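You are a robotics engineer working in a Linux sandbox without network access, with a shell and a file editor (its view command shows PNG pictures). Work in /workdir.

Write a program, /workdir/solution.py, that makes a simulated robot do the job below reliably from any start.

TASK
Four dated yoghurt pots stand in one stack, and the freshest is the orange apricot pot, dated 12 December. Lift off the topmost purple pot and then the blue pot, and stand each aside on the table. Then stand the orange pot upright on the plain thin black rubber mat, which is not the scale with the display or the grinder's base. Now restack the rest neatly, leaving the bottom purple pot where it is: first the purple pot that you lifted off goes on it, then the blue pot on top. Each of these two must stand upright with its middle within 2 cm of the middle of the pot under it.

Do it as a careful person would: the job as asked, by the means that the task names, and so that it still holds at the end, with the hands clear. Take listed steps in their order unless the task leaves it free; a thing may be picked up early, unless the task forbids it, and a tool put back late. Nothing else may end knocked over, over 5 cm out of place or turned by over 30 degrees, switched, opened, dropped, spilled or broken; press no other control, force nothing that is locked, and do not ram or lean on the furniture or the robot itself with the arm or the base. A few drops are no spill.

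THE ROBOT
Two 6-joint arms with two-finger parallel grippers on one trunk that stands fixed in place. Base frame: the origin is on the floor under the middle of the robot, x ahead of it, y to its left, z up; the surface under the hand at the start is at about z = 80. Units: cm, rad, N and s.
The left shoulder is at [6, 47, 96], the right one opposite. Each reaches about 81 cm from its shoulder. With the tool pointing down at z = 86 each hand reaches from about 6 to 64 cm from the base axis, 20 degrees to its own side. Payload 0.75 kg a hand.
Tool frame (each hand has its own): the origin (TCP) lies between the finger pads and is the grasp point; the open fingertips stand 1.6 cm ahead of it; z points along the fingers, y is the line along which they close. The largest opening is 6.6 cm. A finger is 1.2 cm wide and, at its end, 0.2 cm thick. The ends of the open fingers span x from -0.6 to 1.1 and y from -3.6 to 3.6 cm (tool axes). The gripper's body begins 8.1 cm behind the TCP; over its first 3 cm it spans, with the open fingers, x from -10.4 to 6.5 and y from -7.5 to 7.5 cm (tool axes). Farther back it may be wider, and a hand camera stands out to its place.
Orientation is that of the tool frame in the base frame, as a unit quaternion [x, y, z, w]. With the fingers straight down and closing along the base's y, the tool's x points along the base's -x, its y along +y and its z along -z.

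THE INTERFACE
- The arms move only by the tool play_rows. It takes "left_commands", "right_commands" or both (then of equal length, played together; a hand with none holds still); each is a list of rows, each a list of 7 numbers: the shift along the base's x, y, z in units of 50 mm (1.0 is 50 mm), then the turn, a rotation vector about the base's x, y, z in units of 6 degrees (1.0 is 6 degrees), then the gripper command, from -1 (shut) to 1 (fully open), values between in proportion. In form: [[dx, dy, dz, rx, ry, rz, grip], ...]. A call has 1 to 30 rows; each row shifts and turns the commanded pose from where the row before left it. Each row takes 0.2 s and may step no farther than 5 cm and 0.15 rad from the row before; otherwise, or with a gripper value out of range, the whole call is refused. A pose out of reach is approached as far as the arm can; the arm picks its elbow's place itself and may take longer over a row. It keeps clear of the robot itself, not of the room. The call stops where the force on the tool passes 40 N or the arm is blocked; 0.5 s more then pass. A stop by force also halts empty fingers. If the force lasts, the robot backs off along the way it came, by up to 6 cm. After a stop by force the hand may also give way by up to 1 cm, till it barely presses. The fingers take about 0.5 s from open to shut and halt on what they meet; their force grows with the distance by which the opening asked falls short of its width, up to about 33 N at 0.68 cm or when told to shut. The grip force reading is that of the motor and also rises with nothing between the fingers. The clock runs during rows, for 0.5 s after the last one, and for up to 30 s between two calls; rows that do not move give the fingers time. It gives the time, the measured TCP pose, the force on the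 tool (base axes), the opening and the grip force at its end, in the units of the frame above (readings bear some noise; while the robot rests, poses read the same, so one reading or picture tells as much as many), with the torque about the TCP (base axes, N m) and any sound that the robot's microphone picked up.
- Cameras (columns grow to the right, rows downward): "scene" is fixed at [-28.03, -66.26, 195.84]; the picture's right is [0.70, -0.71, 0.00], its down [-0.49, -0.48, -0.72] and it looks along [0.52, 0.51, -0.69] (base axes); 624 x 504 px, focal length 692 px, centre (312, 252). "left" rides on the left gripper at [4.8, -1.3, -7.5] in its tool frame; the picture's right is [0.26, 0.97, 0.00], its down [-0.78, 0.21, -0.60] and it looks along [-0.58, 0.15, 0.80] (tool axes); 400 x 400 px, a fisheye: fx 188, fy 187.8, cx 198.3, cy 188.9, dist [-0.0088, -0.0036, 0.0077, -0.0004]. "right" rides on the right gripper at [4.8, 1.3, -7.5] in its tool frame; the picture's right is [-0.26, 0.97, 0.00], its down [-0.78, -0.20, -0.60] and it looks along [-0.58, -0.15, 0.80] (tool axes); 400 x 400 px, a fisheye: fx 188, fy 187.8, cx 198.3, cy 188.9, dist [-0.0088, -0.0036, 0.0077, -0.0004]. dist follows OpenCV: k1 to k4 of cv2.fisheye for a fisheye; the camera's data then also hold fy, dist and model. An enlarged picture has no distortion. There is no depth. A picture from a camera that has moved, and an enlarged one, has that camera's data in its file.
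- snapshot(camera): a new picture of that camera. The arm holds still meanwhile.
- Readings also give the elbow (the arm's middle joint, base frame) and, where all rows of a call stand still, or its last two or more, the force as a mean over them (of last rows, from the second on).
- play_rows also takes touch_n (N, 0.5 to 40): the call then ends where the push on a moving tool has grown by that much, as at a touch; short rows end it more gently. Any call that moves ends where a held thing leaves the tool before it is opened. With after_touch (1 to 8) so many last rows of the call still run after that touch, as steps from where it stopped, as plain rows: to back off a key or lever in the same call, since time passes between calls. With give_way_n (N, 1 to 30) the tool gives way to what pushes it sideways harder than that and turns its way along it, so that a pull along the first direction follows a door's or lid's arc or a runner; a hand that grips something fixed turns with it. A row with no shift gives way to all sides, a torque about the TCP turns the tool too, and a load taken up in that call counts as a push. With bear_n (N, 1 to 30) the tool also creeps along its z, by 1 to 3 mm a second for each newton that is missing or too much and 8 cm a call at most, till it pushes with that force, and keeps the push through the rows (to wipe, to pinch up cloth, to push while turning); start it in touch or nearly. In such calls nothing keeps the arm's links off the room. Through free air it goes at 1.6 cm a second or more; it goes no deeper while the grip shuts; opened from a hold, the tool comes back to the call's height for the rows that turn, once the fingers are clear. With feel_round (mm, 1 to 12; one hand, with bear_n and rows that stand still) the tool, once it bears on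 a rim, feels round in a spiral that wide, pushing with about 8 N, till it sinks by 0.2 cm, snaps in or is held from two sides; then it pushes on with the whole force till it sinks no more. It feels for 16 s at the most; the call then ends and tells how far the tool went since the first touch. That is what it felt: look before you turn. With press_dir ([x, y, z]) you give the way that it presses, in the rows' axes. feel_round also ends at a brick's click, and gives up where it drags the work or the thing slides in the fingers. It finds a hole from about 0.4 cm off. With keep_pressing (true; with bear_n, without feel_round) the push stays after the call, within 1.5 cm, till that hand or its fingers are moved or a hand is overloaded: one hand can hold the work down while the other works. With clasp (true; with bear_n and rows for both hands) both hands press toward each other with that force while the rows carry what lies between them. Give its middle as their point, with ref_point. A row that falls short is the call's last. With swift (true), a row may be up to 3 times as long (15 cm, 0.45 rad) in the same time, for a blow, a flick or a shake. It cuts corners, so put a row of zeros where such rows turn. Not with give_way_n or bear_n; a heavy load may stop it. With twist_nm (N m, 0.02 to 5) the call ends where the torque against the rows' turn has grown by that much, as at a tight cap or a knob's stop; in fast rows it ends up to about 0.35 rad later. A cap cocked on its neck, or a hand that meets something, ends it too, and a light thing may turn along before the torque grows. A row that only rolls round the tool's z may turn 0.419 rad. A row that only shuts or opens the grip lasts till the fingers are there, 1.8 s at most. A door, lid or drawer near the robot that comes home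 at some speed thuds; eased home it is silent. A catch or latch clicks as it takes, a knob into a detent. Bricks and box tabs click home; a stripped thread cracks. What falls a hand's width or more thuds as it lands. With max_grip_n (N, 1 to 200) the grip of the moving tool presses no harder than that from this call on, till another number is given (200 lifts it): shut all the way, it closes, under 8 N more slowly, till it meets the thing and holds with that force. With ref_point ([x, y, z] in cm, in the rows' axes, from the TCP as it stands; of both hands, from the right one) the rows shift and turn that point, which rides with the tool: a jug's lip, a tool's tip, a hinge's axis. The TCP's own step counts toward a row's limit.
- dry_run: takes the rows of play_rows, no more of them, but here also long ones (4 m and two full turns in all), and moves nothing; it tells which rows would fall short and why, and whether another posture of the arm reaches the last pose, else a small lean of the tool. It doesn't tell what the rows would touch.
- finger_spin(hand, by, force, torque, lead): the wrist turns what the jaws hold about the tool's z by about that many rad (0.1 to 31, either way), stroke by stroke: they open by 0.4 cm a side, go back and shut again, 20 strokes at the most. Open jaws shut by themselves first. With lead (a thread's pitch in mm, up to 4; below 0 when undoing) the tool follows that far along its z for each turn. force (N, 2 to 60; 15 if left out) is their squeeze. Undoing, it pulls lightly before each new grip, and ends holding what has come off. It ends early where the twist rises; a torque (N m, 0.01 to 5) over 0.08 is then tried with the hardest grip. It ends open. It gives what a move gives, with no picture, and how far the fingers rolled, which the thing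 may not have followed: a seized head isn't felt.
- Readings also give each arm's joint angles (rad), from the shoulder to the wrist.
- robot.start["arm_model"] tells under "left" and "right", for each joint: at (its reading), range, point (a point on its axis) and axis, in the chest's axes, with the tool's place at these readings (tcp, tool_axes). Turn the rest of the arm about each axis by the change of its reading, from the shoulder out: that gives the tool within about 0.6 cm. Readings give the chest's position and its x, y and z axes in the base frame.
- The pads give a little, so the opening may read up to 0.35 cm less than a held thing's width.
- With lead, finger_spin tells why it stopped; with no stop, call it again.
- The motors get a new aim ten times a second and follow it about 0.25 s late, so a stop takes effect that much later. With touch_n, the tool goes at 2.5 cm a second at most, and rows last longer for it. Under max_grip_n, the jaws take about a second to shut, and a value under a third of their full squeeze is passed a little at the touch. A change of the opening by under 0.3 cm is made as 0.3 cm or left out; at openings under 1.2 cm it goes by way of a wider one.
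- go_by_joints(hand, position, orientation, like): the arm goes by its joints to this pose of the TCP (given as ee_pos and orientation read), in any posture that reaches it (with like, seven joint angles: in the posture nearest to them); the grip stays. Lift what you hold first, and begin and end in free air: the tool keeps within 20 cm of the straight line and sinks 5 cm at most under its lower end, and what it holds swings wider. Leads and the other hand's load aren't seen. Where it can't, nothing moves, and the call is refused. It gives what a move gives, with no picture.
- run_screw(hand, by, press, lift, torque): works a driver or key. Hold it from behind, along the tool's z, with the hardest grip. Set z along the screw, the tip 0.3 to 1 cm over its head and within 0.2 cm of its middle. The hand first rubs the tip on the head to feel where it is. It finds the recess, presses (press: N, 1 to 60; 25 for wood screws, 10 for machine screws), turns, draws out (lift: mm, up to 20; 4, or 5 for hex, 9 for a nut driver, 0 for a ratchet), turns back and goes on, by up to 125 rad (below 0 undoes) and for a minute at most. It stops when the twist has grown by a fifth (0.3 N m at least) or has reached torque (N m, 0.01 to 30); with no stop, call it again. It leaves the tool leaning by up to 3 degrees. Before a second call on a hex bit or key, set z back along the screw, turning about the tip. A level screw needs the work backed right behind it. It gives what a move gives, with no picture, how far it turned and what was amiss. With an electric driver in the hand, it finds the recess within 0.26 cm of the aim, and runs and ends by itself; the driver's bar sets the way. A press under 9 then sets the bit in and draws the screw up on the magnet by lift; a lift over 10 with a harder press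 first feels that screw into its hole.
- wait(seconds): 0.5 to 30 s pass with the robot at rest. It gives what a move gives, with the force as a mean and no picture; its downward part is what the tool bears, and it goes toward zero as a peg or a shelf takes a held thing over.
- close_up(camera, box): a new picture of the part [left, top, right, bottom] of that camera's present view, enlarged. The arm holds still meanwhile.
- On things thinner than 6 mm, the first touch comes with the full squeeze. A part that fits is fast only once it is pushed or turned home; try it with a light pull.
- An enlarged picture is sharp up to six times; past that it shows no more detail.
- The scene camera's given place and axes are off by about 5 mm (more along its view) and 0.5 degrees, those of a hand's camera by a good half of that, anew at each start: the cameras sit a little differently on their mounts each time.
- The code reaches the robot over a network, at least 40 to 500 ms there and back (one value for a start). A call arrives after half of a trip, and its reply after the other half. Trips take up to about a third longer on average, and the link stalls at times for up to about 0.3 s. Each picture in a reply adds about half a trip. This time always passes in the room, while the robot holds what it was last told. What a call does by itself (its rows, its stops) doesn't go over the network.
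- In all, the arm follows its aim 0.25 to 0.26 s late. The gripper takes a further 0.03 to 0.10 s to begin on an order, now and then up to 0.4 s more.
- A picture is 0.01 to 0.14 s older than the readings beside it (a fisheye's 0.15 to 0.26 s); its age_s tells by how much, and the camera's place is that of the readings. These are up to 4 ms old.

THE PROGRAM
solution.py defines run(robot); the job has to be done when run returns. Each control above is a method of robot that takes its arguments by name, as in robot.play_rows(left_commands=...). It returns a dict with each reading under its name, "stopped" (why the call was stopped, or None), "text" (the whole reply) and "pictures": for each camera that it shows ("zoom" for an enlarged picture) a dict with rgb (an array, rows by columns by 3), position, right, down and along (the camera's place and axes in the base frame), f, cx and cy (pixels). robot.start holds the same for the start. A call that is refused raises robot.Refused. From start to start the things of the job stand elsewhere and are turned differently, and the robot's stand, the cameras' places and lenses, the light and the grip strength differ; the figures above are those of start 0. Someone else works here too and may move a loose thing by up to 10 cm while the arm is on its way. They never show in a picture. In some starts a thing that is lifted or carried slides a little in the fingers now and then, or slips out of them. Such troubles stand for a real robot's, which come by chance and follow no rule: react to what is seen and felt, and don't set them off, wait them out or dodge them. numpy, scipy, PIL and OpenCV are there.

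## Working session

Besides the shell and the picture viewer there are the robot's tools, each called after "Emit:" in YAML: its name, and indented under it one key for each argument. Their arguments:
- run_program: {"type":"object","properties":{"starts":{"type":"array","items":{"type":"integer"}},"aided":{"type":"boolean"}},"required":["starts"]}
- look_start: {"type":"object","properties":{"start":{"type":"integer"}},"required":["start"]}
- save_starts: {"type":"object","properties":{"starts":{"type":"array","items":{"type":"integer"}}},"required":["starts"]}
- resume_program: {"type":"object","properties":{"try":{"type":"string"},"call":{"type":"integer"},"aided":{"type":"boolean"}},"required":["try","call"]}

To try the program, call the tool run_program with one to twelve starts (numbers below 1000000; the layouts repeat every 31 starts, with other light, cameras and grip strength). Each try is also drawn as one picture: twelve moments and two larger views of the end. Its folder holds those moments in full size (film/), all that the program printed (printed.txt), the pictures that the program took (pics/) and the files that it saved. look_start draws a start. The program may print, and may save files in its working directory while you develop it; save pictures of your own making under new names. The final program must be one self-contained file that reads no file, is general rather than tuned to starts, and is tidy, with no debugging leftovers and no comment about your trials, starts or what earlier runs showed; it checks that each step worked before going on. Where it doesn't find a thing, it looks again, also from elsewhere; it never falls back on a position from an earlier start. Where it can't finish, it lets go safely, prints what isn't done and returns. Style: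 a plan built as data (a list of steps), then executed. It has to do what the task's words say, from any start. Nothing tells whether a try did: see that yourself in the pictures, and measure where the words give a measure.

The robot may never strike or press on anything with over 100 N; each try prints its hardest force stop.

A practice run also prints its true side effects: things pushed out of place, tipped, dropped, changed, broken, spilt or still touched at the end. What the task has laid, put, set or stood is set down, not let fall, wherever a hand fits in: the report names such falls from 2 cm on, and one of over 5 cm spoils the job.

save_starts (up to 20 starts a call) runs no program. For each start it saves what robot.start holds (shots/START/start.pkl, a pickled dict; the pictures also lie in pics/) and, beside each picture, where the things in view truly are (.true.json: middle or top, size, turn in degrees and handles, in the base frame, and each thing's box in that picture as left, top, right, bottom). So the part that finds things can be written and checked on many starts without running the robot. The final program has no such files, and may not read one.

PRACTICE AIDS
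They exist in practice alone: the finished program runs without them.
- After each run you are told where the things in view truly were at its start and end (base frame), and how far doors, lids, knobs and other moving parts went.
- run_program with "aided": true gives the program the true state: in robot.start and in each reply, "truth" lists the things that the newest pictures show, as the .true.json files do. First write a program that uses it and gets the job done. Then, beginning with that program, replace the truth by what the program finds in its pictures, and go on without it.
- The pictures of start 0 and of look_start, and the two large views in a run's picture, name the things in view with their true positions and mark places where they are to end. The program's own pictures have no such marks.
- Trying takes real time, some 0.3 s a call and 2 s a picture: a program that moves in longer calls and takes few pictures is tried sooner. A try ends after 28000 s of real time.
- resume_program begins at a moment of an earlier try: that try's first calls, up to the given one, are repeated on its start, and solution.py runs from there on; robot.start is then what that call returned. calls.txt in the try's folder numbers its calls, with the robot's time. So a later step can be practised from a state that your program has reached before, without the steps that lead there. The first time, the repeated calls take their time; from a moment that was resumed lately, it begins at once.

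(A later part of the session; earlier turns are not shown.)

Emit:
run_program:
  starts: [3]
  aided: true

```text
start 3: the program ran to its end; ended at 5 s after 6 calls; force stops 0; side effects: none; picture: runs/003_start3/film.png
truly, at the start (base frame, cm): yoghurt pot middle [44.0, 0.0, 103.5], turned -90.0 degrees; yoghurt pot middle [44.0, 0.0, 96.8], turned -90.0 degrees; yoghurt pot middle [44.0, 0.0, 90.1], turned -90.0 degrees; tamping mat middle [46.1, -19.7, 80.3], turned 5.0 degrees; yoghurt pot middle [44.0, 0.0, 83.4], turned -90.0 degrees; kitchen scale tare button middle [49.4, -46.5, 81.9], slid to -0.0 (shut 0.0, open 0.2); basket box lid middle [59.0, 41.1, 86.4], turned to -0.0 degrees (shut 0.0, open 150.0); espresso cup middle [52.5, 66.0, 82.8], turned 180.0 degrees; basket box middle [59.4, 41.4, 83.2], turned 132.0 degrees; sponge middle [57.0, -57.0, 81.6]; kitchen scale middle [58.0, -41.0, 80.9], turned -90.0 degrees
truly, at the end (base frame, cm): yoghurt pot middle [44.0, 0.0, 103.5], turned -90.0 degrees; wooden table top [64.9, 25.0, 80.0], turned -90.0 degrees; yoghurt pot middle [44.0, 0.0, 96.8], turned -90.0 degrees; yoghurt pot middle [44.0, 0.0, 90.1], turned -90.0 degrees; tamping mat middle [46.1, -19.7, 80.3], turned 5.0 degrees; yoghurt pot middle [44.0, 0.0, 83.4], turned -90.0 degrees; kitchen scale tare button middle [49.4, -46.5, 81.9], slid to -0.0 (shut 0.0, open 0.2); basket box lid middle [59.0, 41.1, 86.4], turned to -0.0 degrees (shut 0.0, open 150.0); espresso cup middle [52.5, 66.0, 82.8], turned 180.0 degrees; basket box middle [59.4, 41.4, 83.2], turned 132.0 degrees; sponge middle [57.0, -57.0, 81.6]; kitchen scale middle [58.0, -41.0, 80.9], turned -90.0 degrees
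truly, parts that move: kitchen scale tare button slides from 0 (shut) to 2 (open) mm: -0 at the start, -0 to -0 on the way, -0 at the end; basket box lid turns from 0 (shut) to 150 (open) degrees: -0 at the start, -0 to -0 on the way, -0 at the end
t_moment: [-0.03, -0.03, -0.01]
right_finger_gap: 0.0
right_grip_force: 25.9
right_joint angles: [0.0, -0.337, 0.0, 1.585, -0.003, 1.901, -0.003]
right_elbow: [1.7, -47.01, 126.3]
right joints allow a turn about the tool's z of: [2.967, -2.967]
chest position: [-0.01, -0.0, 96.02]
chest axes: [[1.0, 0.0, 0.0], [0.0, 1.0, 0.0], [0.0, 0.0, 1.0]] dict_keys([])
{'stopped': None, 'text': 'right hand would fall short: row 2 (row 2: joint 5 at its end (1 is at the shoulder); short by 90.8 cm and 0.0 rad; no clear posture reaches the last pose from here)', 'right hand would fall short': 'row 2 (row 2: joint 5 at its end (1 is at the shoulder); short by 90.8 cm and 0.0 rad; no clear posture reaches the last pose from here)', 'truth': [{'name': 'yoghurt pot', 'centre': [44.0, 0.0, 103.5], 'size': [6.8, 6.8, 6.7], 'yaw': -90.0, 'tilt': 0, 'foot_top_z': [100.2, 106.9]}, {'name': 'yoghurt pot', 'centre': [44.0, 0.0, 96.8], 'size': [6.8, 6.8, 6.7], 'yaw': -90.0, 'tilt': 0, 'foot_top_z': [93.5, 100.2]}, {'name': 'yoghurt pot', 'centre': [44.0, 0.0, 90.1], 'size': [6.8, 6.8, 6.7], 'yaw': -90.0, 'tilt': 0, 'foot_top_z': [86.7, 93.5]}, {'name': 'tamping mat', 'centre': [46.1, -19.7, 80.3], 'size': [20.0, 13.0, 0.6], 'yaw': 5.0, 'tilt': 0, 'foot_top_z': [80.0, 80.6]}, {'name': 'yoghurt pot', 'centre': [44.0, 0.0, 83.4], 'size': [6.8, 6.8, 6.7], 'yaw': -90.0, 'tilt': 0, 'foot_top_z': [80.0, 86.7]}, {'name': 'kitchen scale tare button', 'centre': [49.4, -46.5, 81.9], 'handles': [[49.4, -46.5, 82.1]], 'moves': 'slides', 'axis': [0.0, 0.0, -1.0], 'now':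 -0.0, 'shut_open': [0.0, 0.2]}, {'name': 'basket box lid', 'centre': [59.0, 41.1, 86.4], 'handles': [[56.9, 39.2, 86.6]], 'moves': 'turns', 'axis': [-0.66, 0.75, 0.0], 'pivot': [61.9, 43.6, 86.5], 'now': -0.0, 'shut_open': [0.0, 150.0]}, {'name': 'espresso cup', 'centre': [52.5, 66.0, 82.8], 'size': [8.4, 6.0, 5.6], 'yaw': 180.0, 'tilt': 0, 'foot_top_z': [80.0, 85.6], 'handles': [[48.7, 66.0, 83.7]]}, {'name': 'basket box', 'centre': [59.4, 41.4, 83.2], 'size': [6.8, 6.8, 6.4], 'yaw': 132.0, 'tilt': 0, 'foot_top_z': [80.0, 86.4]}, {'name': 'sponge', 'centre': [57.0, -57.0, 81.6], 'corners': [[61.9, -54.8, 80.3], [53.1, -53.3, 80.3], [52.1, -59.2, 81.7], [60.9, -60.7, 82.9]], 'top_z': 83.2}, {'name': 'kitchen scale', 'centre': [58.0, -41.0, 80.9], 'size': [17.0, 22.0, 1.8], 'yaw': -90.0, 'tilt': 0, 'foot_top_z': [80.0, 81.8]}], 'pictures': {}}
dict_keys(['stopped', 'text', 'taken', 'truth', 'pictures']) taken dict_keys(['right'])
```

```bash
cd /workdir; ls -R runs/003_start3; cut -c1-700 runs/003_start3/printed.txt | sed -n 2,40p; cat runs/003_start3/calls.txt
```

```text
runs/003_start3:
calls.txt
film
film.png
pics
printed.txt
solution.py

runs/003_start3/film:
00_0s.png
01_0s.png
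02_0s.png
03_0s.png
04_0s.png
05_0s.png
06_5s.png
07_5s.png
08_5s.png
09_5s.png
10_5s.png
11_5s.png

runs/003_start3/pics:
000_left.json
000_left.png
000_right.json
000_right.png
000_scene.json
000_scene.png
001_zoom.json
001_zoom.png
002_zoom.json
002_zoom.png
003_zoom.json
003_zoom.png
006_right.json
006_right.png
dict_keys(['stopped', 'text', '3.36 times; it has an f, cx and cy of its own', 'truth', 'pictures']) 3.36 times; it has an f, cx and cy of its own {'position': array([ -27.61, -104.85,  140.69]), 'right': array([ 0.8216, -0.57  ,  0.    ]), 'down': array([-0.1548, -0.2231, -0.9624]), 'along': array([ 0.5486,  0.7908, -0.2715]), 'f': 2326.3, 'cx': 328.8, 'cy': 63.8, 'age_s': 0.023, 'rgb': (504, 624, 3)}
0.50 times; it has an f, cx and cy of its own {'position': array([ 25.34, -45.73, 123.29]), 'right': array([ 0.2537,  0.9673, -0.0056]), 'down': array([ 0.78  , -0.2012,  0.5925]), 'along': array([ 0.5719, -0.1547, -0.8056]), 'f': 93.2, 'cx': 199.8, 'cy': 199.8, 'age_s': 0.198, 'rgb': (400, 400, 3)}
dict_keys(['stopped', 'text', 'clock', 'left_ee_pos', 'left_orientation', 'left_contact_force', 'left_mean force', 'left_moment', 'left_finger_gap', 'left_grip_force', 'left_joint angles', 'left_elbow', 'right_ee_pos', 'right_orientation', 'right_contact_force', 'right_mean force', 'right_moment', 'right_finger_gap', 'right_grip_force', 'right_joint angles', 'right_elbow', "right joints allow a turn about the tool's z of", 'chest position', 'chest axes', 'truth', 'pictures']) clock: 3.7
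left_ee_pos: [30.05, 46.99, 115.78]
left_orientation: [-0.001, 1.0, 0.001, -0.004]
left_contact_force: [-1.3, 0.1, -1.1]
left_mean force: [-1.02, 1.02, -0.35]
left_moment: [-0.07, 0.06, -0.04]
left_finger_gap: 6.6
left_grip_force: 0.0
left_joint angles: [0.002, -0.337, 0.0, 1.585, -0.002, 1.901, 0.003]
left_elbow: [1.7, 46.98, 126.3]
right_ee_pos: [30.06, -47.05, 115.84]
right_orientation: [-0.002, 1.0, -0.001, -0.003]
right_contact_force: [1.0, -0.4, 1.1]
right_mean force: [0.85, -0.15, 1.07]
right_moment: [-0.03, -0.03, -0.01]
right_finger_gap: 0.0
right_grip_force: 25.9
right_joint angles: [0.0, -0.337, 0.0, 1.585, -0.003, 1.901, -0.003]
right_elbow: [1.7, -47.01, 126.3]
right joints allow a turn about the tool's z of: [2.967, -2.967]
chest position: [-0.01, -0.0, 96.02]
chest axes: [[1.0, 0.0, 0.0], [0.0, 1.0, 0.0], [0.0, 0.0, 1.0]] dict_keys([])
{'stopped': None, 'text': 'right hand would fall short: row 2 (row 2: joint 5 at its end (1 is at the shoulder); short by 90.8 cm and 0.0 rad; no clear posture reaches the last pose from here)', 'right hand would fall short': 'row 2 (row 2: joint 5 at its end (1 is at the shoulder); short by 90.8 cm and 0.0 rad; no clear posture reaches the last pose from here)', 'truth': [{'name': 'yoghurt pot', 'centre': [44.0, 0.0, 103.5], 'size': [6.8, 6.8, 6.7], 'yaw': -90.0, 'tilt': 0, 'foot_top_z': [100.2, 106.9]}, {'name': 'yoghurt pot', 'centre': [44.0, 0.0, 96.8], 'size': [6.8, 6.8, 6.7], 'yaw': -90.0, 'tilt': 0, 'foot_top_z': [93.5, 100.2]}, {'name': 'yoghurt pot', 'centre': [44.0, 0.0, 90.1], 'si
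dict_keys(['stopped', 'text', 'taken', 'truth', 'pictures']) taken dict_keys(['right'])
1 0.2 s close_up
2 0.8 s close_up
3 1.4 s close_up
4 3.7 s play_rows
5 4.1 s dry_run
6 4.4 s snapshot
```

View /workdir/runs/003_start3/pics/001_zoom.png

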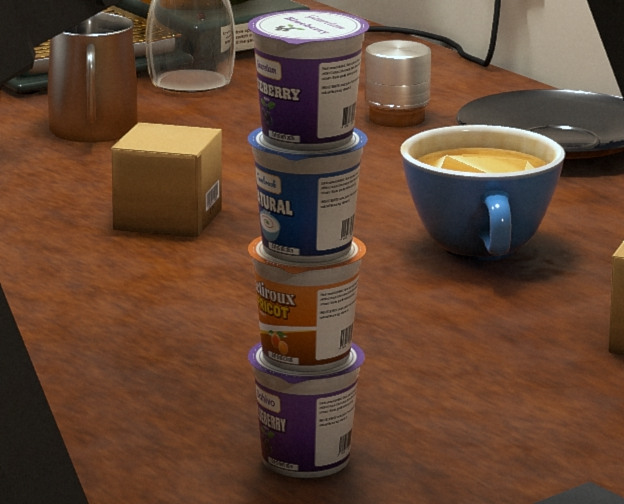

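View /workdir/runs/003_start3/pics/002_zoom.png

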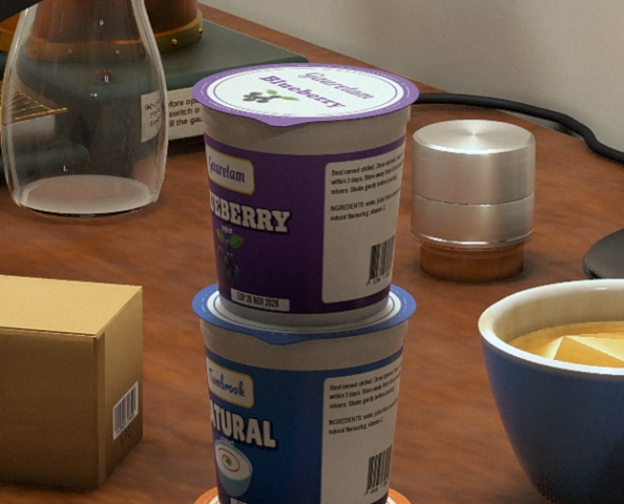

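```bash
cd /workdir; python3 -c "
from PIL import Image
a=[Image.open(f'runs/003_start3/pics/{n}.png').resize((800,800),Image.BICUBIC) for n in ['000_right','006_right']]
W=Image.new('RGB',(1600,800)); W.paste(a[0],(0,0)); W.paste(a[1],(800,0)); W.save('/tmp/a.png')"
```

```text
(no output)
```

View /tmp/a.png

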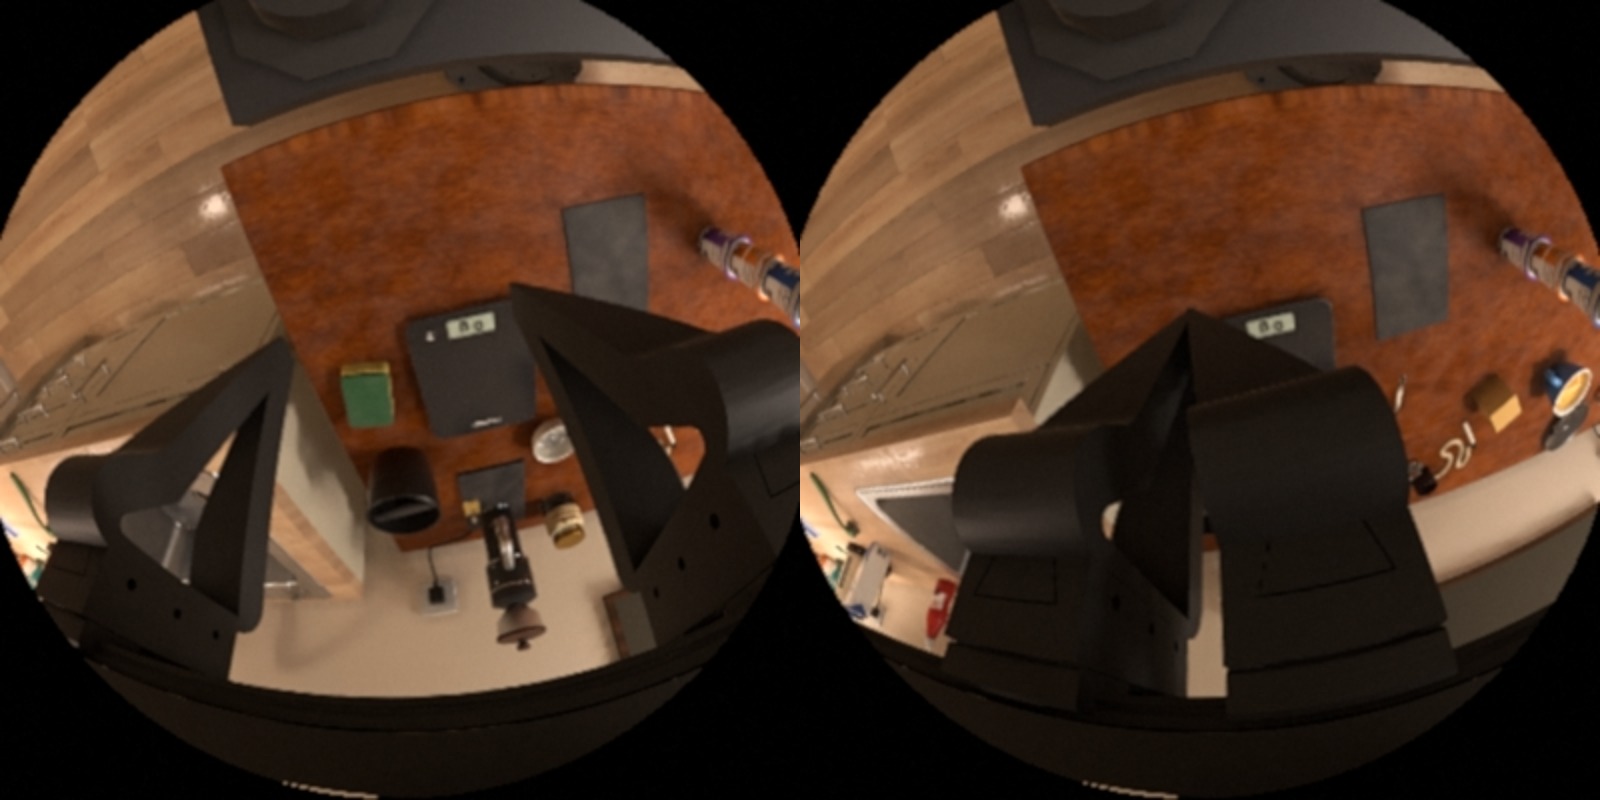

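```bash
cd /workdir; mkdir -p dev; cat > dev/base.py <<'E'
import numpy as np, pickle, math
from scipy.spatial.transform import Rotation as Rot
SH={'left':np.array([6,47,96.]),'right':np.array([6,-47,96.])}
def toolR(az,pitch):
    z=np.array([math.cos(az)*math.cos(pitch),math.sin(az)*math.cos(pitch),-math.sin(pitch)])
    y=np.array([-math.sin(az),math.cos(az),0]); return np.column_stack([np.cross(y,z),y,z])
class A:
    def __init__(s,robot,h):
        s.r=robot;s.h=h;s.last=robot.start;s.grip=1;s.log=[]
        s.cp,s.cR=s.pose()
    def pose(s):
        return np.array(s.last[s.h+'_ee_pos']),Rot.from_quat(s.last[s.h+'_orientation']).as_matrix()
    def rows(s,dp,dr,n=None,v=3.0,w=.12):
        n=n or max(1,int(math.ceil(max(np.linalg.norm(dp)/v,np.linalg.norm(dr)/w))))
        return [list(map(float,np.r_[dp/n/5,dr/n/math.radians(6),s.grip]))]*n
    def play(s,rows,**k):
        s.last=s.r.play_rows(**{s.h+'_commands':rows},**k); return s.last
    def cmd(s,p,R,tag='',v=3.0,**k):
        dp=np.array(p)-s.cp; dr=Rot.from_matrix(R@s.cR.T).as_rotvec()
        s.play(s.rows(dp,dr,v=v),**k); s.cp=np.array(p,float); s.cR=R
        s.show(tag)
    def show(s,tag=''):
        P,Q=s.pose(); L=s.last;h=s.h
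        print(tag,'t',L['clock'],'cmd',s.cp.round(2),'err',(P-s.cp).round(2),'rot',np.degrees(Rot.from_matrix(Q@s.cR.T).as_rotvec()).round(1),'F',L[h+'_contact_force'],'gap',L[h+'_finger_gap'],L[h+'_grip_force'],'q',np.round(L[h+'_joint angles'],2),L['stopped'] or '')
    def snap(s,tag,cam=None):
        r=s.r.snapshot(camera=cam or s.h)
        s.log.append(dict(tag=tag,pic=r['pictures'][cam or s.h],truth=r.get('truth'),last={k:v for k,v in s.last.items() if k!='pictures'}))
        return r
E
cat dev/base.py > solution.py; cat >> solution.py <<'E'
def run(robot):
    pots=sorted([t for t in robot.start['truth'] if t['name']=='yoghurt pot'],key=lambda t:-t['centre'][2])
    c=np.array(pots[0]['centre'])
    log=[]
    for h in ['right','left']:
        a=A(robot,h); a.log=log
        home=a.pose()
        d=c-SH[h]; az=math.atan2(d[1],d[0]); u=np.array([math.cos(az),math.sin(az),0]); v=np.array([-u[1],u[0],0])
        R=toolR(az,math.radians(35))
        a.cmd(c-20*u+[0,0,8],R,'far'); a.snap('far')
        a.play([[0,0,0,0,0,0,1]]*3); a.show('still')
        a.cmd(c-12*u,R,'12'); a.snap('12')
        a.cmd(c-7*u,R,'7',v=1.5); a.snap('7')
        for k in range(4): a.cmd(a.cp+0.2*v,R,'side')
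        for k in range(6): a.cmd(a.cp-0.2*v,R,'back')
        for k in range(4): a.cmd(a.cp+[0,0,.3],R,'up')
        for k in range(4): a.cmd(a.cp-[0,0,.3],R,'down')
        for k in (1,2,3):
            a.cmd(c-7*u-[0,0,6.72*k-(1 if k==3 else 0)],R,'low',v=1.5); a.snap('low%d'%k)
        a.cmd(c-20*u+[0,0,8],R,'far')
        a.cmd(*home,'home')
    pickle.dump(log,open('log.pkl','wb'))
E
```

```text
(no output)
```

Emit:
run_program:
  starts: [3]
  aided: true

```text
start 3: the program ran to its end; ended at 86 s after 66 calls; force stops 0; side effects: none; picture: runs/004_start3/film.png
truly, at the start (base frame, cm): yoghurt pot middle [44.0, 0.0, 103.5], turned -90.0 degrees; yoghurt pot middle [44.0, 0.0, 96.8], turned -90.0 degrees; yoghurt pot middle [44.0, 0.0, 90.1], turned -90.0 degrees; tamping mat middle [46.1, -19.7, 80.3], turned 5.0 degrees; yoghurt pot middle [44.0, 0.0, 83.4], turned -90.0 degrees; kitchen scale tare button middle [49.4, -46.5, 81.9], slid to -0.0 (shut 0.0, open 0.2); basket box lid middle [59.0, 41.1, 86.4], turned to -0.0 degrees (shut 0.0, open 150.0); espresso cup middle [52.5, 66.0, 82.8], turned 180.0 degrees; basket box middle [59.4, 41.4, 83.2], turned 132.0 degrees; sponge middle [57.0, -57.0, 81.6]; kitchen scale middle [58.0, -41.0, 80.9], turned -90.0 degrees
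truly, at the end (base frame, cm): yoghurt pot middle [44.0, 0.0, 103.5], turned -90.0 degrees; yoghurt pot middle [44.0, 0.0, 96.8], turned -90.0 degrees; yoghurt pot middle [44.0, 0.0, 90.1], turned -90.0 degrees; tamping mat middle [46.1, -19.7, 80.3], turned 5.0 degrees; yoghurt pot middle [44.0, 0.0, 83.4], turned -90.0 degrees; kitchen scale tare button middle [49.4, -46.5, 81.9], slid to -0.0 (shut 0.0, open 0.2); basket box lid middle [59.0, 41.1, 86.4], turned to -0.0 degrees (shut 0.0, open 150.0); sponge middle [57.0, -57.0, 81.6]; espresso cup middle [52.5, 66.0, 82.8], turned 180.0 degrees; basket box middle [59.4, 41.4, 83.2], turned 132.0 degrees; kitchen scale middle [58.0, -41.0, 80.9], turned -90.0 degrees
truly, parts that move: kitchen scale tare button slides from 0 (shut) to 2 (open) mm: -0 at the start, -0 to -0 on the way, -0 at the end; basket box lid turns from 0 (shut) to 150 (open) degrees: -0 at the start, -0 to -0 on the way, -0 at the end; tamper box lid turns from 0 (shut) to 150 (open) degrees: -0 at the start, -0 to -0 on the way, -0 at the end
t [ 0.   0.4 -0. ] F [-0.1, 1.9, 1.3] gap 6.6 0.1 q [ 0.88  0.1   0.    1.83  0.03  0.25 -0.03] 
back t 62.3 cmd [ 39.44   5.32 103.5 ] err [ 0.08  0.16 -0.49] rot [0.1 0.3 0. ] F [0.9, 3.0, 1.3] gap 6.6 0.1 q [ 0.89  0.1   0.    1.83  0.01  0.25 -0.  ] 
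back t 63.4 cmd [ 39.29   5.19 103.5 ] err [ 0.02  0.12 -0.52] rot [0.1 0.3 0. ] F [-0.7, 2.9, 0.8] gap 6.6 0.0 q [ 0.9   0.1   0.    1.83 -0.02  0.25  0.02] 
up t 64.5 cmd [ 39.29   5.19 103.8 ] err [-0.05  0.15 -0.88] rot [ 0.3  0.5 -0.1] F [-4.6, 7.8, -3.7] gap 6.6 0.0 q [ 0.9   0.1   0.    1.83 -0.02  0.26  0.02] 
up t 65.5 cmd [ 39.29   5.19 104.1 ] err [-0.1   0.19 -1.25] rot [0.6 0.7 0. ] F [-5.3, 8.5, -5.8] gap 6.6 0.1 q [ 0.9   0.1   0.    1.83 -0.02  0.26  0.02] 
up t 66.6 cmd [ 39.29   5.19 104.4 ] err [-0.11  0.11 -1.38] rot [ 0.7  0.9 -0.1] F [-5.7, 6.3, -6.9] gap 6.6 0.1 q [ 0.9   0.1   0.    1.82 -0.01  0.28  0.02] 
up t 67.7 cmd [ 39.29   5.19 104.7 ] err [-0.07  0.01 -1.42] rot [ 0.7  1.  -0.2] F [-5.4, 5.6, -6.8] gap 6.6 0.1 q [ 0.9   0.1   0.    1.81 -0.    0.29  0.01] 
down t 68.8 cmd [ 39.29   5.19 104.4 ] err [-0.04 -0.   -1.02] rot [ 0.6  0.8 -0.2] F [-0.4, 1.1, 0.5] gap 6.6 0.0 q [ 0.9   0.1   0.    1.81 -0.01  0.29  0.01] 
down t 69.8 cmd [ 39.29   5.19 104.1 ] err [ 0.06 -0.11 -0.54] rot [ 0.2  0.4 -0.2] F [5.3, -3.7, 5.8] gap 6.6 0.1 q [ 0.9   0.1   0.    1.81 -0.01  0.28  0.01] 
down t 70.9 cmd [ 39.29   5.19 103.8 ] err [ 0.05 -0.1  -0.33] rot [-0.1  0.3 -0.2] F [4.2, -3.8, 6.2] gap 6.6 0.1 q [ 0.9   0.1   0.    1.82 -0.01  0.26  0.02] 
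down t 72.0 cmd [ 39.29   5.19 103.5 ] err [ 0.    0.01 -0.31] rot [ 0.1  0.3 -0.2] F [4.4, -4.0, 6.0] gap 6.6 0.1 q [ 0.9   0.1   0.    1.83 -0.01  0.26  0.02] 
low t 73.9 cmd [39.6   5.44 96.78] err [-0.26 -0.23 -0.01] rot [-0.4  0.1 -0.3] F [1.6, -2.2, 7.1] gap 6.6 0.2 q [ 0.9   0.2   0.    1.94  0.05  0.04 -0.05] 
low t 76.4 cmd [39.6   5.44 90.06] err [-0.03  0.07  0.1 ] rot [-0.3 -0.2  0.1] F [1.9, -1.4, 5.9] gap 6.6 0.1 q [ 0.89  0.33  0.    2.01 -0.   -0.16  0.  ] 
low t 78.8 cmd [39.6   5.44 84.34] err [-0.04 -0.03  0.14] rot [-0.1 -0.3  0. ] F [3.1, -1.7, 6.0] gap 6.6 0.2 q [ 0.89  0.48  0.    2.02  0.   -0.32 -0.  ] 
far t 82.5 cmd [ 31.43  15.55 111.5 ] err [ 0.16 -0.14 -1.41] rot [1.1 1.  0.1] F [2.3, 0.3, -8.5] gap 6.6 0.0 q [ 0.89 -0.36  0.    2.07  0.    0.5  -0.  ] 
home t 85.6 cmd [ 30.04  46.98 115.78] err [-0.02 -0.11  0.12] rot [-0.2 -0.2 -0.2] F [-8.6, -0.5, -11.6] gap 6.6 0.0 q [ 0.   -0.34  0.    1.58  0.    1.9   0.  ]
```

```bash
cd /workdir; head -29 runs/004_start3/printed.txt; ls runs/004_start3; cat > dev/mont.py <<'E'
import sys,glob
from PIL import Image
def mont(ims,out,cols=4,scale=1.0,rot=False):
    ims=[Image.fromarray(i) if not isinstance(i,Image.Image) else i for i in ims]
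    if rot: ims=[i.rotate(180) for i in ims]
    ims=[i.resize((int(i.width*scale),int(i.height*scale)),Image.BICUBIC) for i in ims]
    w=max(i.width for i in ims);h=max(i.height for i in ims)
    W=Image.new('RGB',(w*min(cols,len(ims)),h*((len(ims)+cols-1)//cols)))
    for k,i in enumerate(ims): W.paste(i,((k%cols)*w,(k//cols)*h))
    W.save(out)
E
python3 -c "
import sys; sys.path.insert(0,'dev')
from mont import *; import pickle
L=pickle.load(open('runs/004_start3/log.pkl','rb'))
mont([l['pic']['rgb'] for l in L[:6]],'/tmp/a.png',3,1.5,True)
"
```

```text
far t 3.0 cmd [ 31.43 -15.55 111.5 ] err [-0.27 -0.19  0.57] rot [ 0.4 -0.2  0. ] F [-0.1, -1.4, 6.7] gap 6.6 0.1 q [ 0.89 -0.4   0.    2.06 -0.    0.52  0.01] 
still t 5.1 cmd [ 31.43 -15.55 111.5 ] err [-0.31 -0.12  0.49] rot [ 0.4 -0.1  0.1] F [-0.8, -2.2, 5.6] gap 6.6 0.1 q [ 0.9  -0.4   0.    2.06 -0.    0.52  0.01] 
12 t 6.9 cmd [ 36.46  -9.33 103.5 ] err [-0.49 -0.23 -0.28] rot [-0.2  0.3  0.4] F [-8.2, -8.5, -0.3] gap 6.6 0.1 q [ 0.89 -0.06  0.    2.03  0.02  0.22 -0.02] 
7 t 9.1 cmd [ 39.6   -5.44 103.5 ] err [-0.43 -0.13 -0.39] rot [0.1 0.1 0.3] F [-8.9, -9.3, -3.3] gap 6.6 0.1 q [ 0.89  0.09  0.    1.84  0.01  0.24 -0.01] 
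side t 10.8 cmd [ 39.44  -5.32 103.5 ] err [-0.16 -0.19 -0.4 ] rot [0.  0.1 0.2] F [-7.2, -12.2, -3.0] gap 6.6 0.1 q [ 0.89  0.1   0.    1.84  0.    0.25 -0.  ] 
side t 11.9 cmd [ 39.29  -5.19 103.5 ] err [-0.1  -0.23 -0.36] rot [0.1 0.1 0. ] F [-4.4, -7.5, -0.8] gap 6.6 0.1 q [ 0.9   0.1   0.    1.84 -0.02  0.25  0.02] 
side t 13.0 cmd [ 39.13  -5.07 103.5 ] err [-0.1  -0.23 -0.38] rot [0.2 0.1 0.1] F [-1.0, -3.7, 1.3] gap 6.6 0.1 q [ 0.9   0.1   0.    1.84 -0.04  0.25  0.04] 
side t 14.1 cmd [ 38.98  -4.94 103.5 ] err [-0.05 -0.27 -0.38] rot [0.  0.1 0.2] F [-3.5, -7.9, -1.2] gap 6.6 0.1 q [ 0.91  0.1   0.    1.84 -0.05  0.25  0.06] 
back t 15.2 cmd [ 39.13  -5.07 103.5 ] err [-0.24 -0.11 -0.39] rot [0.1 0.1 0.2] F [-3.1, -1.4, 1.5] gap 6.6 0.0 q [ 0.91  0.1   0.    1.84 -0.04  0.25  0.05] 
back t 16.3 cmd [ 39.29  -5.19 103.5 ] err [-0.36 -0.02 -0.41] rot [0.1 0.1 0.3] F [-3.5, -0.7, 1.2] gap 6.6 0.0 q [ 0.91  0.1   0.    1.84 -0.03  0.25  0.03] 
back t 17.4 cmd [ 39.44  -5.32 103.5 ] err [-0.39  0.02 -0.43] rot [0.  0.2 0.3] F [-4.1, -1.2, 1.5] gap 6.6 0.0 q [ 0.9   0.1   0.    1.84 -0.01  0.25  0.02] 
back t 18.5 cmd [ 39.6   -5.44 103.5 ] err [-0.37  0.02 -0.44] rot [0.  0.2 0.3] F [-3.7, -2.9, -0.2] gap 6.6 0.1 q [ 0.9   0.1   0.    1.84  0.01  0.25 -0.01] 
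back t 19.6 cmd [ 39.75  -5.57 103.5 ] err [-0.27 -0.05 -0.45] rot [0.  0.2 0.3] F [-4.2, -3.5, 0.8] gap 6.6 0.0 q [ 0.89  0.1   0.    1.84  0.04  0.25 -0.04] 
back t 20.7 cmd [ 39.91  -5.69 103.5 ] err [-0.31 -0.06 -0.45] rot [-0.   0.2  0.4] F [-3.8, -2.2, -0.1] gap 6.6 0.0 q [ 0.88  0.1   0.    1.84  0.05  0.25 -0.06] 
up t 21.9 cmd [ 39.91  -5.69 103.8 ] err [-0.28 -0.1  -0.8 ] rot [-0.1  0.3  0.3] F [-4.8, -4.3, -2.7] gap 6.6 0.1 q [ 0.88  0.1   0.    1.84  0.06  0.25 -0.06] 
up t 22.9 cmd [ 39.91  -5.69 104.1 ] err [-0.27 -0.13 -1.04] rot [-0.4  0.5  0.5] F [-6.6, -7.9, -5.2] gap 6.6 0.1 q [ 0.88  0.1   0.    1.83  0.05  0.26 -0.06] 
up t 24.0 cmd [ 39.91  -5.69 104.4 ] err [-0.27 -0.1  -1.24] rot [-0.6  0.6  0.4] F [-4.8, -5.9, -5.4] gap 6.6 0.2 q [ 0.88  0.1   0.    1.83  0.05  0.27 -0.06] 
up t 25.1 cmd [ 39.91  -5.69 104.7 ] err [-0.25 -0.11 -1.43] rot [-0.8  0.8  0.5] F [-2.9, -4.2, -6.4] gap 6.6 0.2 q [ 0.88  0.1   0.    1.82  0.05  0.28 -0.06] 
down t 26.2 cmd [ 39.91  -5.69 104.4 ] err [-0.22 -0.07 -1.02] rot [-0.7  0.6  0.3] F [2.7, 3.0, 2.2] gap 6.6 0.0 q [ 0.88  0.1   0.    1.82  0.05  0.28 -0.06] 
down t 27.3 cmd [ 39.91  -5.69 104.1 ] err [-0.15 -0.03 -0.64] rot [-0.3  0.4  0.3] F [1.7, 3.8, 3.4] gap 6.6 0.1 q [ 0.88  0.1   0.    1.82  0.05  0.27 -0.06] 
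down t 28.4 cmd [ 39.91  -5.69 103.8 ] err [-0.21 -0.08 -0.6 ] rot [-0.3  0.4  0.3] F [3.4, 6.6, 5.1] gap 6.6 0.1 q [ 0.88  0.1   0.    1.83  0.06  0.26 -0.06] 
down t 29.5 cmd [ 39.91  -5.69 103.5 ] err [-0.23 -0.11 -0.42] rot [-0.1  0.2  0.3] F [1.6, 4.3, 5.2] gap 6.6 0.0 q [ 0.88  0.1   0.    1.84  0.06  0.25 -0.06] 
low t 31.4 cmd [39.6  -5.44 96.78] err [ 0.   -0.28  0.15] rot [ 0.2 -0.1  0.1] F [1.0, 1.3, 6.6] gap 6.6 0.0 q [ 0.89  0.19  0.    1.95  0.13  0.04 -0.13] 
low t 33.8 cmd [39.6  -5.44 90.06] err [-0.13 -0.1   0.21] rot [ 0.3 -0.1  0.3] F [2.1, 1.5, 6.3] gap 6.6 0.1 q [ 0.89  0.33  0.    2.01 -0.04 -0.16  0.04] 
low t 36.1 cmd [39.6  -5.44 84.34] err [-0.14 -0.17  0.17] rot [ 0.3 -0.1  0.1] F [3.8, 0.5, 8.2] gap 6.6 0.1 q [ 0.89  0.47  0.    2.03 -0.01 -0.33  0.01] 
far t 39.7 cmd [ 31.43 -15.55 111.5 ] err [ 0.1   0.12 -1.32] rot [-1.   0.8 -0.1] F [1.2, 4.2, -8.5] gap 6.6 0.0 q [ 0.89 -0.37  0.    2.08 -0.    0.5   0.  ] 
home t 42.8 cmd [ 30.06 -47.06 115.85] err [ 0.04  0.27 -0.04] rot [ 0.1 -0.7  0.3] F [-9.1, 0.5, -11.3] gap 6.6 0.1 q [ 0.01 -0.34  0.    1.59 -0.    1.89  0.  ] 
far t 45.9 cmd [ 31.43  15.55 111.5 ] err [-0.15  0.14  0.11] rot [-0.4  0.1  0.2] F [1.5, 0.7, 7.3] gap 6.6 0.0 q [ 0.89 -0.39  0.    2.06 -0.    0.51  0.01] 
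still t 48.0 cmd [ 31.43  15.55 111.5 ] err [-0.17  0.06  0.04] rot [-0.5  0.1  0.2] F [0.0, 0.8, 5.7] gap 6.6 0.1 q [ 0.89 -0.39  0.    2.07  0.    0.5   0.01] 
calls.txt
film
film.png
log.pkl
pics
printed.txt
solution.py
```

View /tmp/a.png

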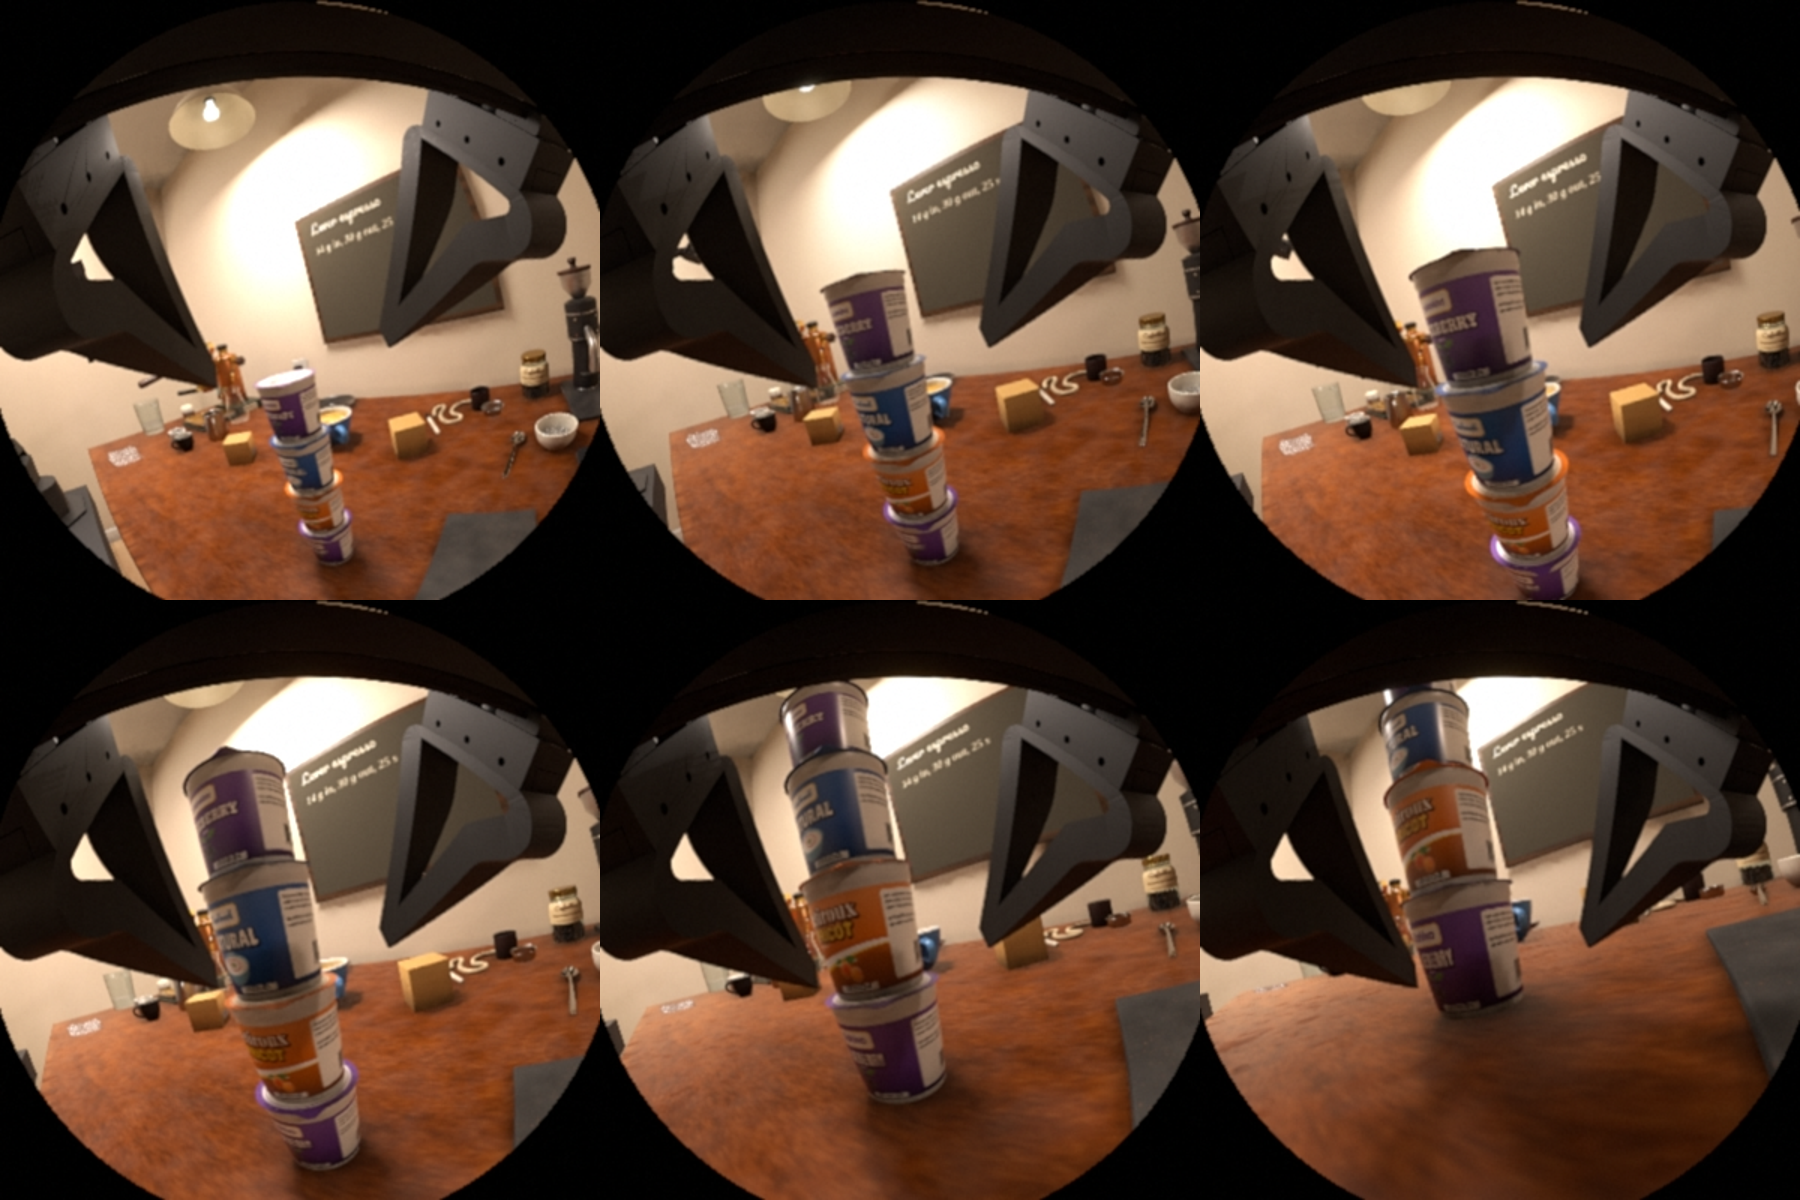

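```bash
cd /workdir; cat > dev/geo.py <<'E'
import numpy as np, json, cv2, pickle
from PIL import Image
def load(path):
    c=json.load(open(path+'.json')); c={k:(np.array(v) if isinstance(v,list) else v) for k,v in c.items()}
    c['rgb']=np.array(Image.open(path+'.png').convert('RGB')); return c
E
python3 - <<'E'
import sys; sys.path.insert(0,'/workdir/dev')
from geo import *; from mont import *
from scipy.spatial.transform import Rotation as Rot
import os; os.chdir('/workdir')
im=Image.open('runs/003_start3/pics/002_zoom.png').crop((170,50,440,360)).resize((1080,1240),Image.BICUBIC)
a=np.array(im).astype(float); a=(255*(a/255)**.6).astype(np.uint8); Image.fromarray(a).save('/tmp/a.png')
for h in ['right','left']:
  P=[]
  for s in range(40):
    d=pickle.load(open(f'shots/{s}/start.pkl','rb'))
    R=Rot.from_quat(d[h+'_orientation']).as_matrix(); p=d['pictures'][h]
    P.append(np.r_[R.T@(p['position']-d[h+'_ee_pos']),R.T@p['right'],R.T@p['down'],R.T@p['along'],p['f'],p['cx'],p['cy']])
  print(h,np.mean(P,0).round(4),np.std(P,0).round(4))
ims=[(255*(np.array(Image.open(f'shots/{s}/pics/000_right.png').crop((90,120,330,330)))/255)**.6).astype(np.uint8) for s in range(12)]
mont(ims,'/tmp/b.png',4,1.8)
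E
```

```text
right [ 4.8150e+00  1.2616e+00 -7.4037e+00 -2.5590e-01  9.6670e-01  1.0000e-04
 -7.7550e-01 -2.0520e-01 -5.9700e-01 -5.7710e-01 -1.5280e-01  8.0220e-01
  1.8800e+02  1.9830e+02  1.8890e+02] [0.0747 0.0757 0.0171 0.0012 0.0003 0.001  0.0008 0.0011 0.001  0.001
 0.0011 0.0007 0.     0.     0.    ]
left [ 4.8094e+00 -1.2833e+00 -7.4637e+00  2.5600e-01  9.6670e-01  2.0000e-04
 -7.7560e-01  2.0550e-01 -5.9680e-01 -5.7700e-01  1.5260e-01  8.0240e-01
  1.8800e+02  1.9830e+02  1.8890e+02] [0.0505 0.0481 0.0184 0.0012 0.0003 0.0012 0.0007 0.0012 0.001  0.0011
 0.0012 0.0007 0.     0.     0.    ]
```

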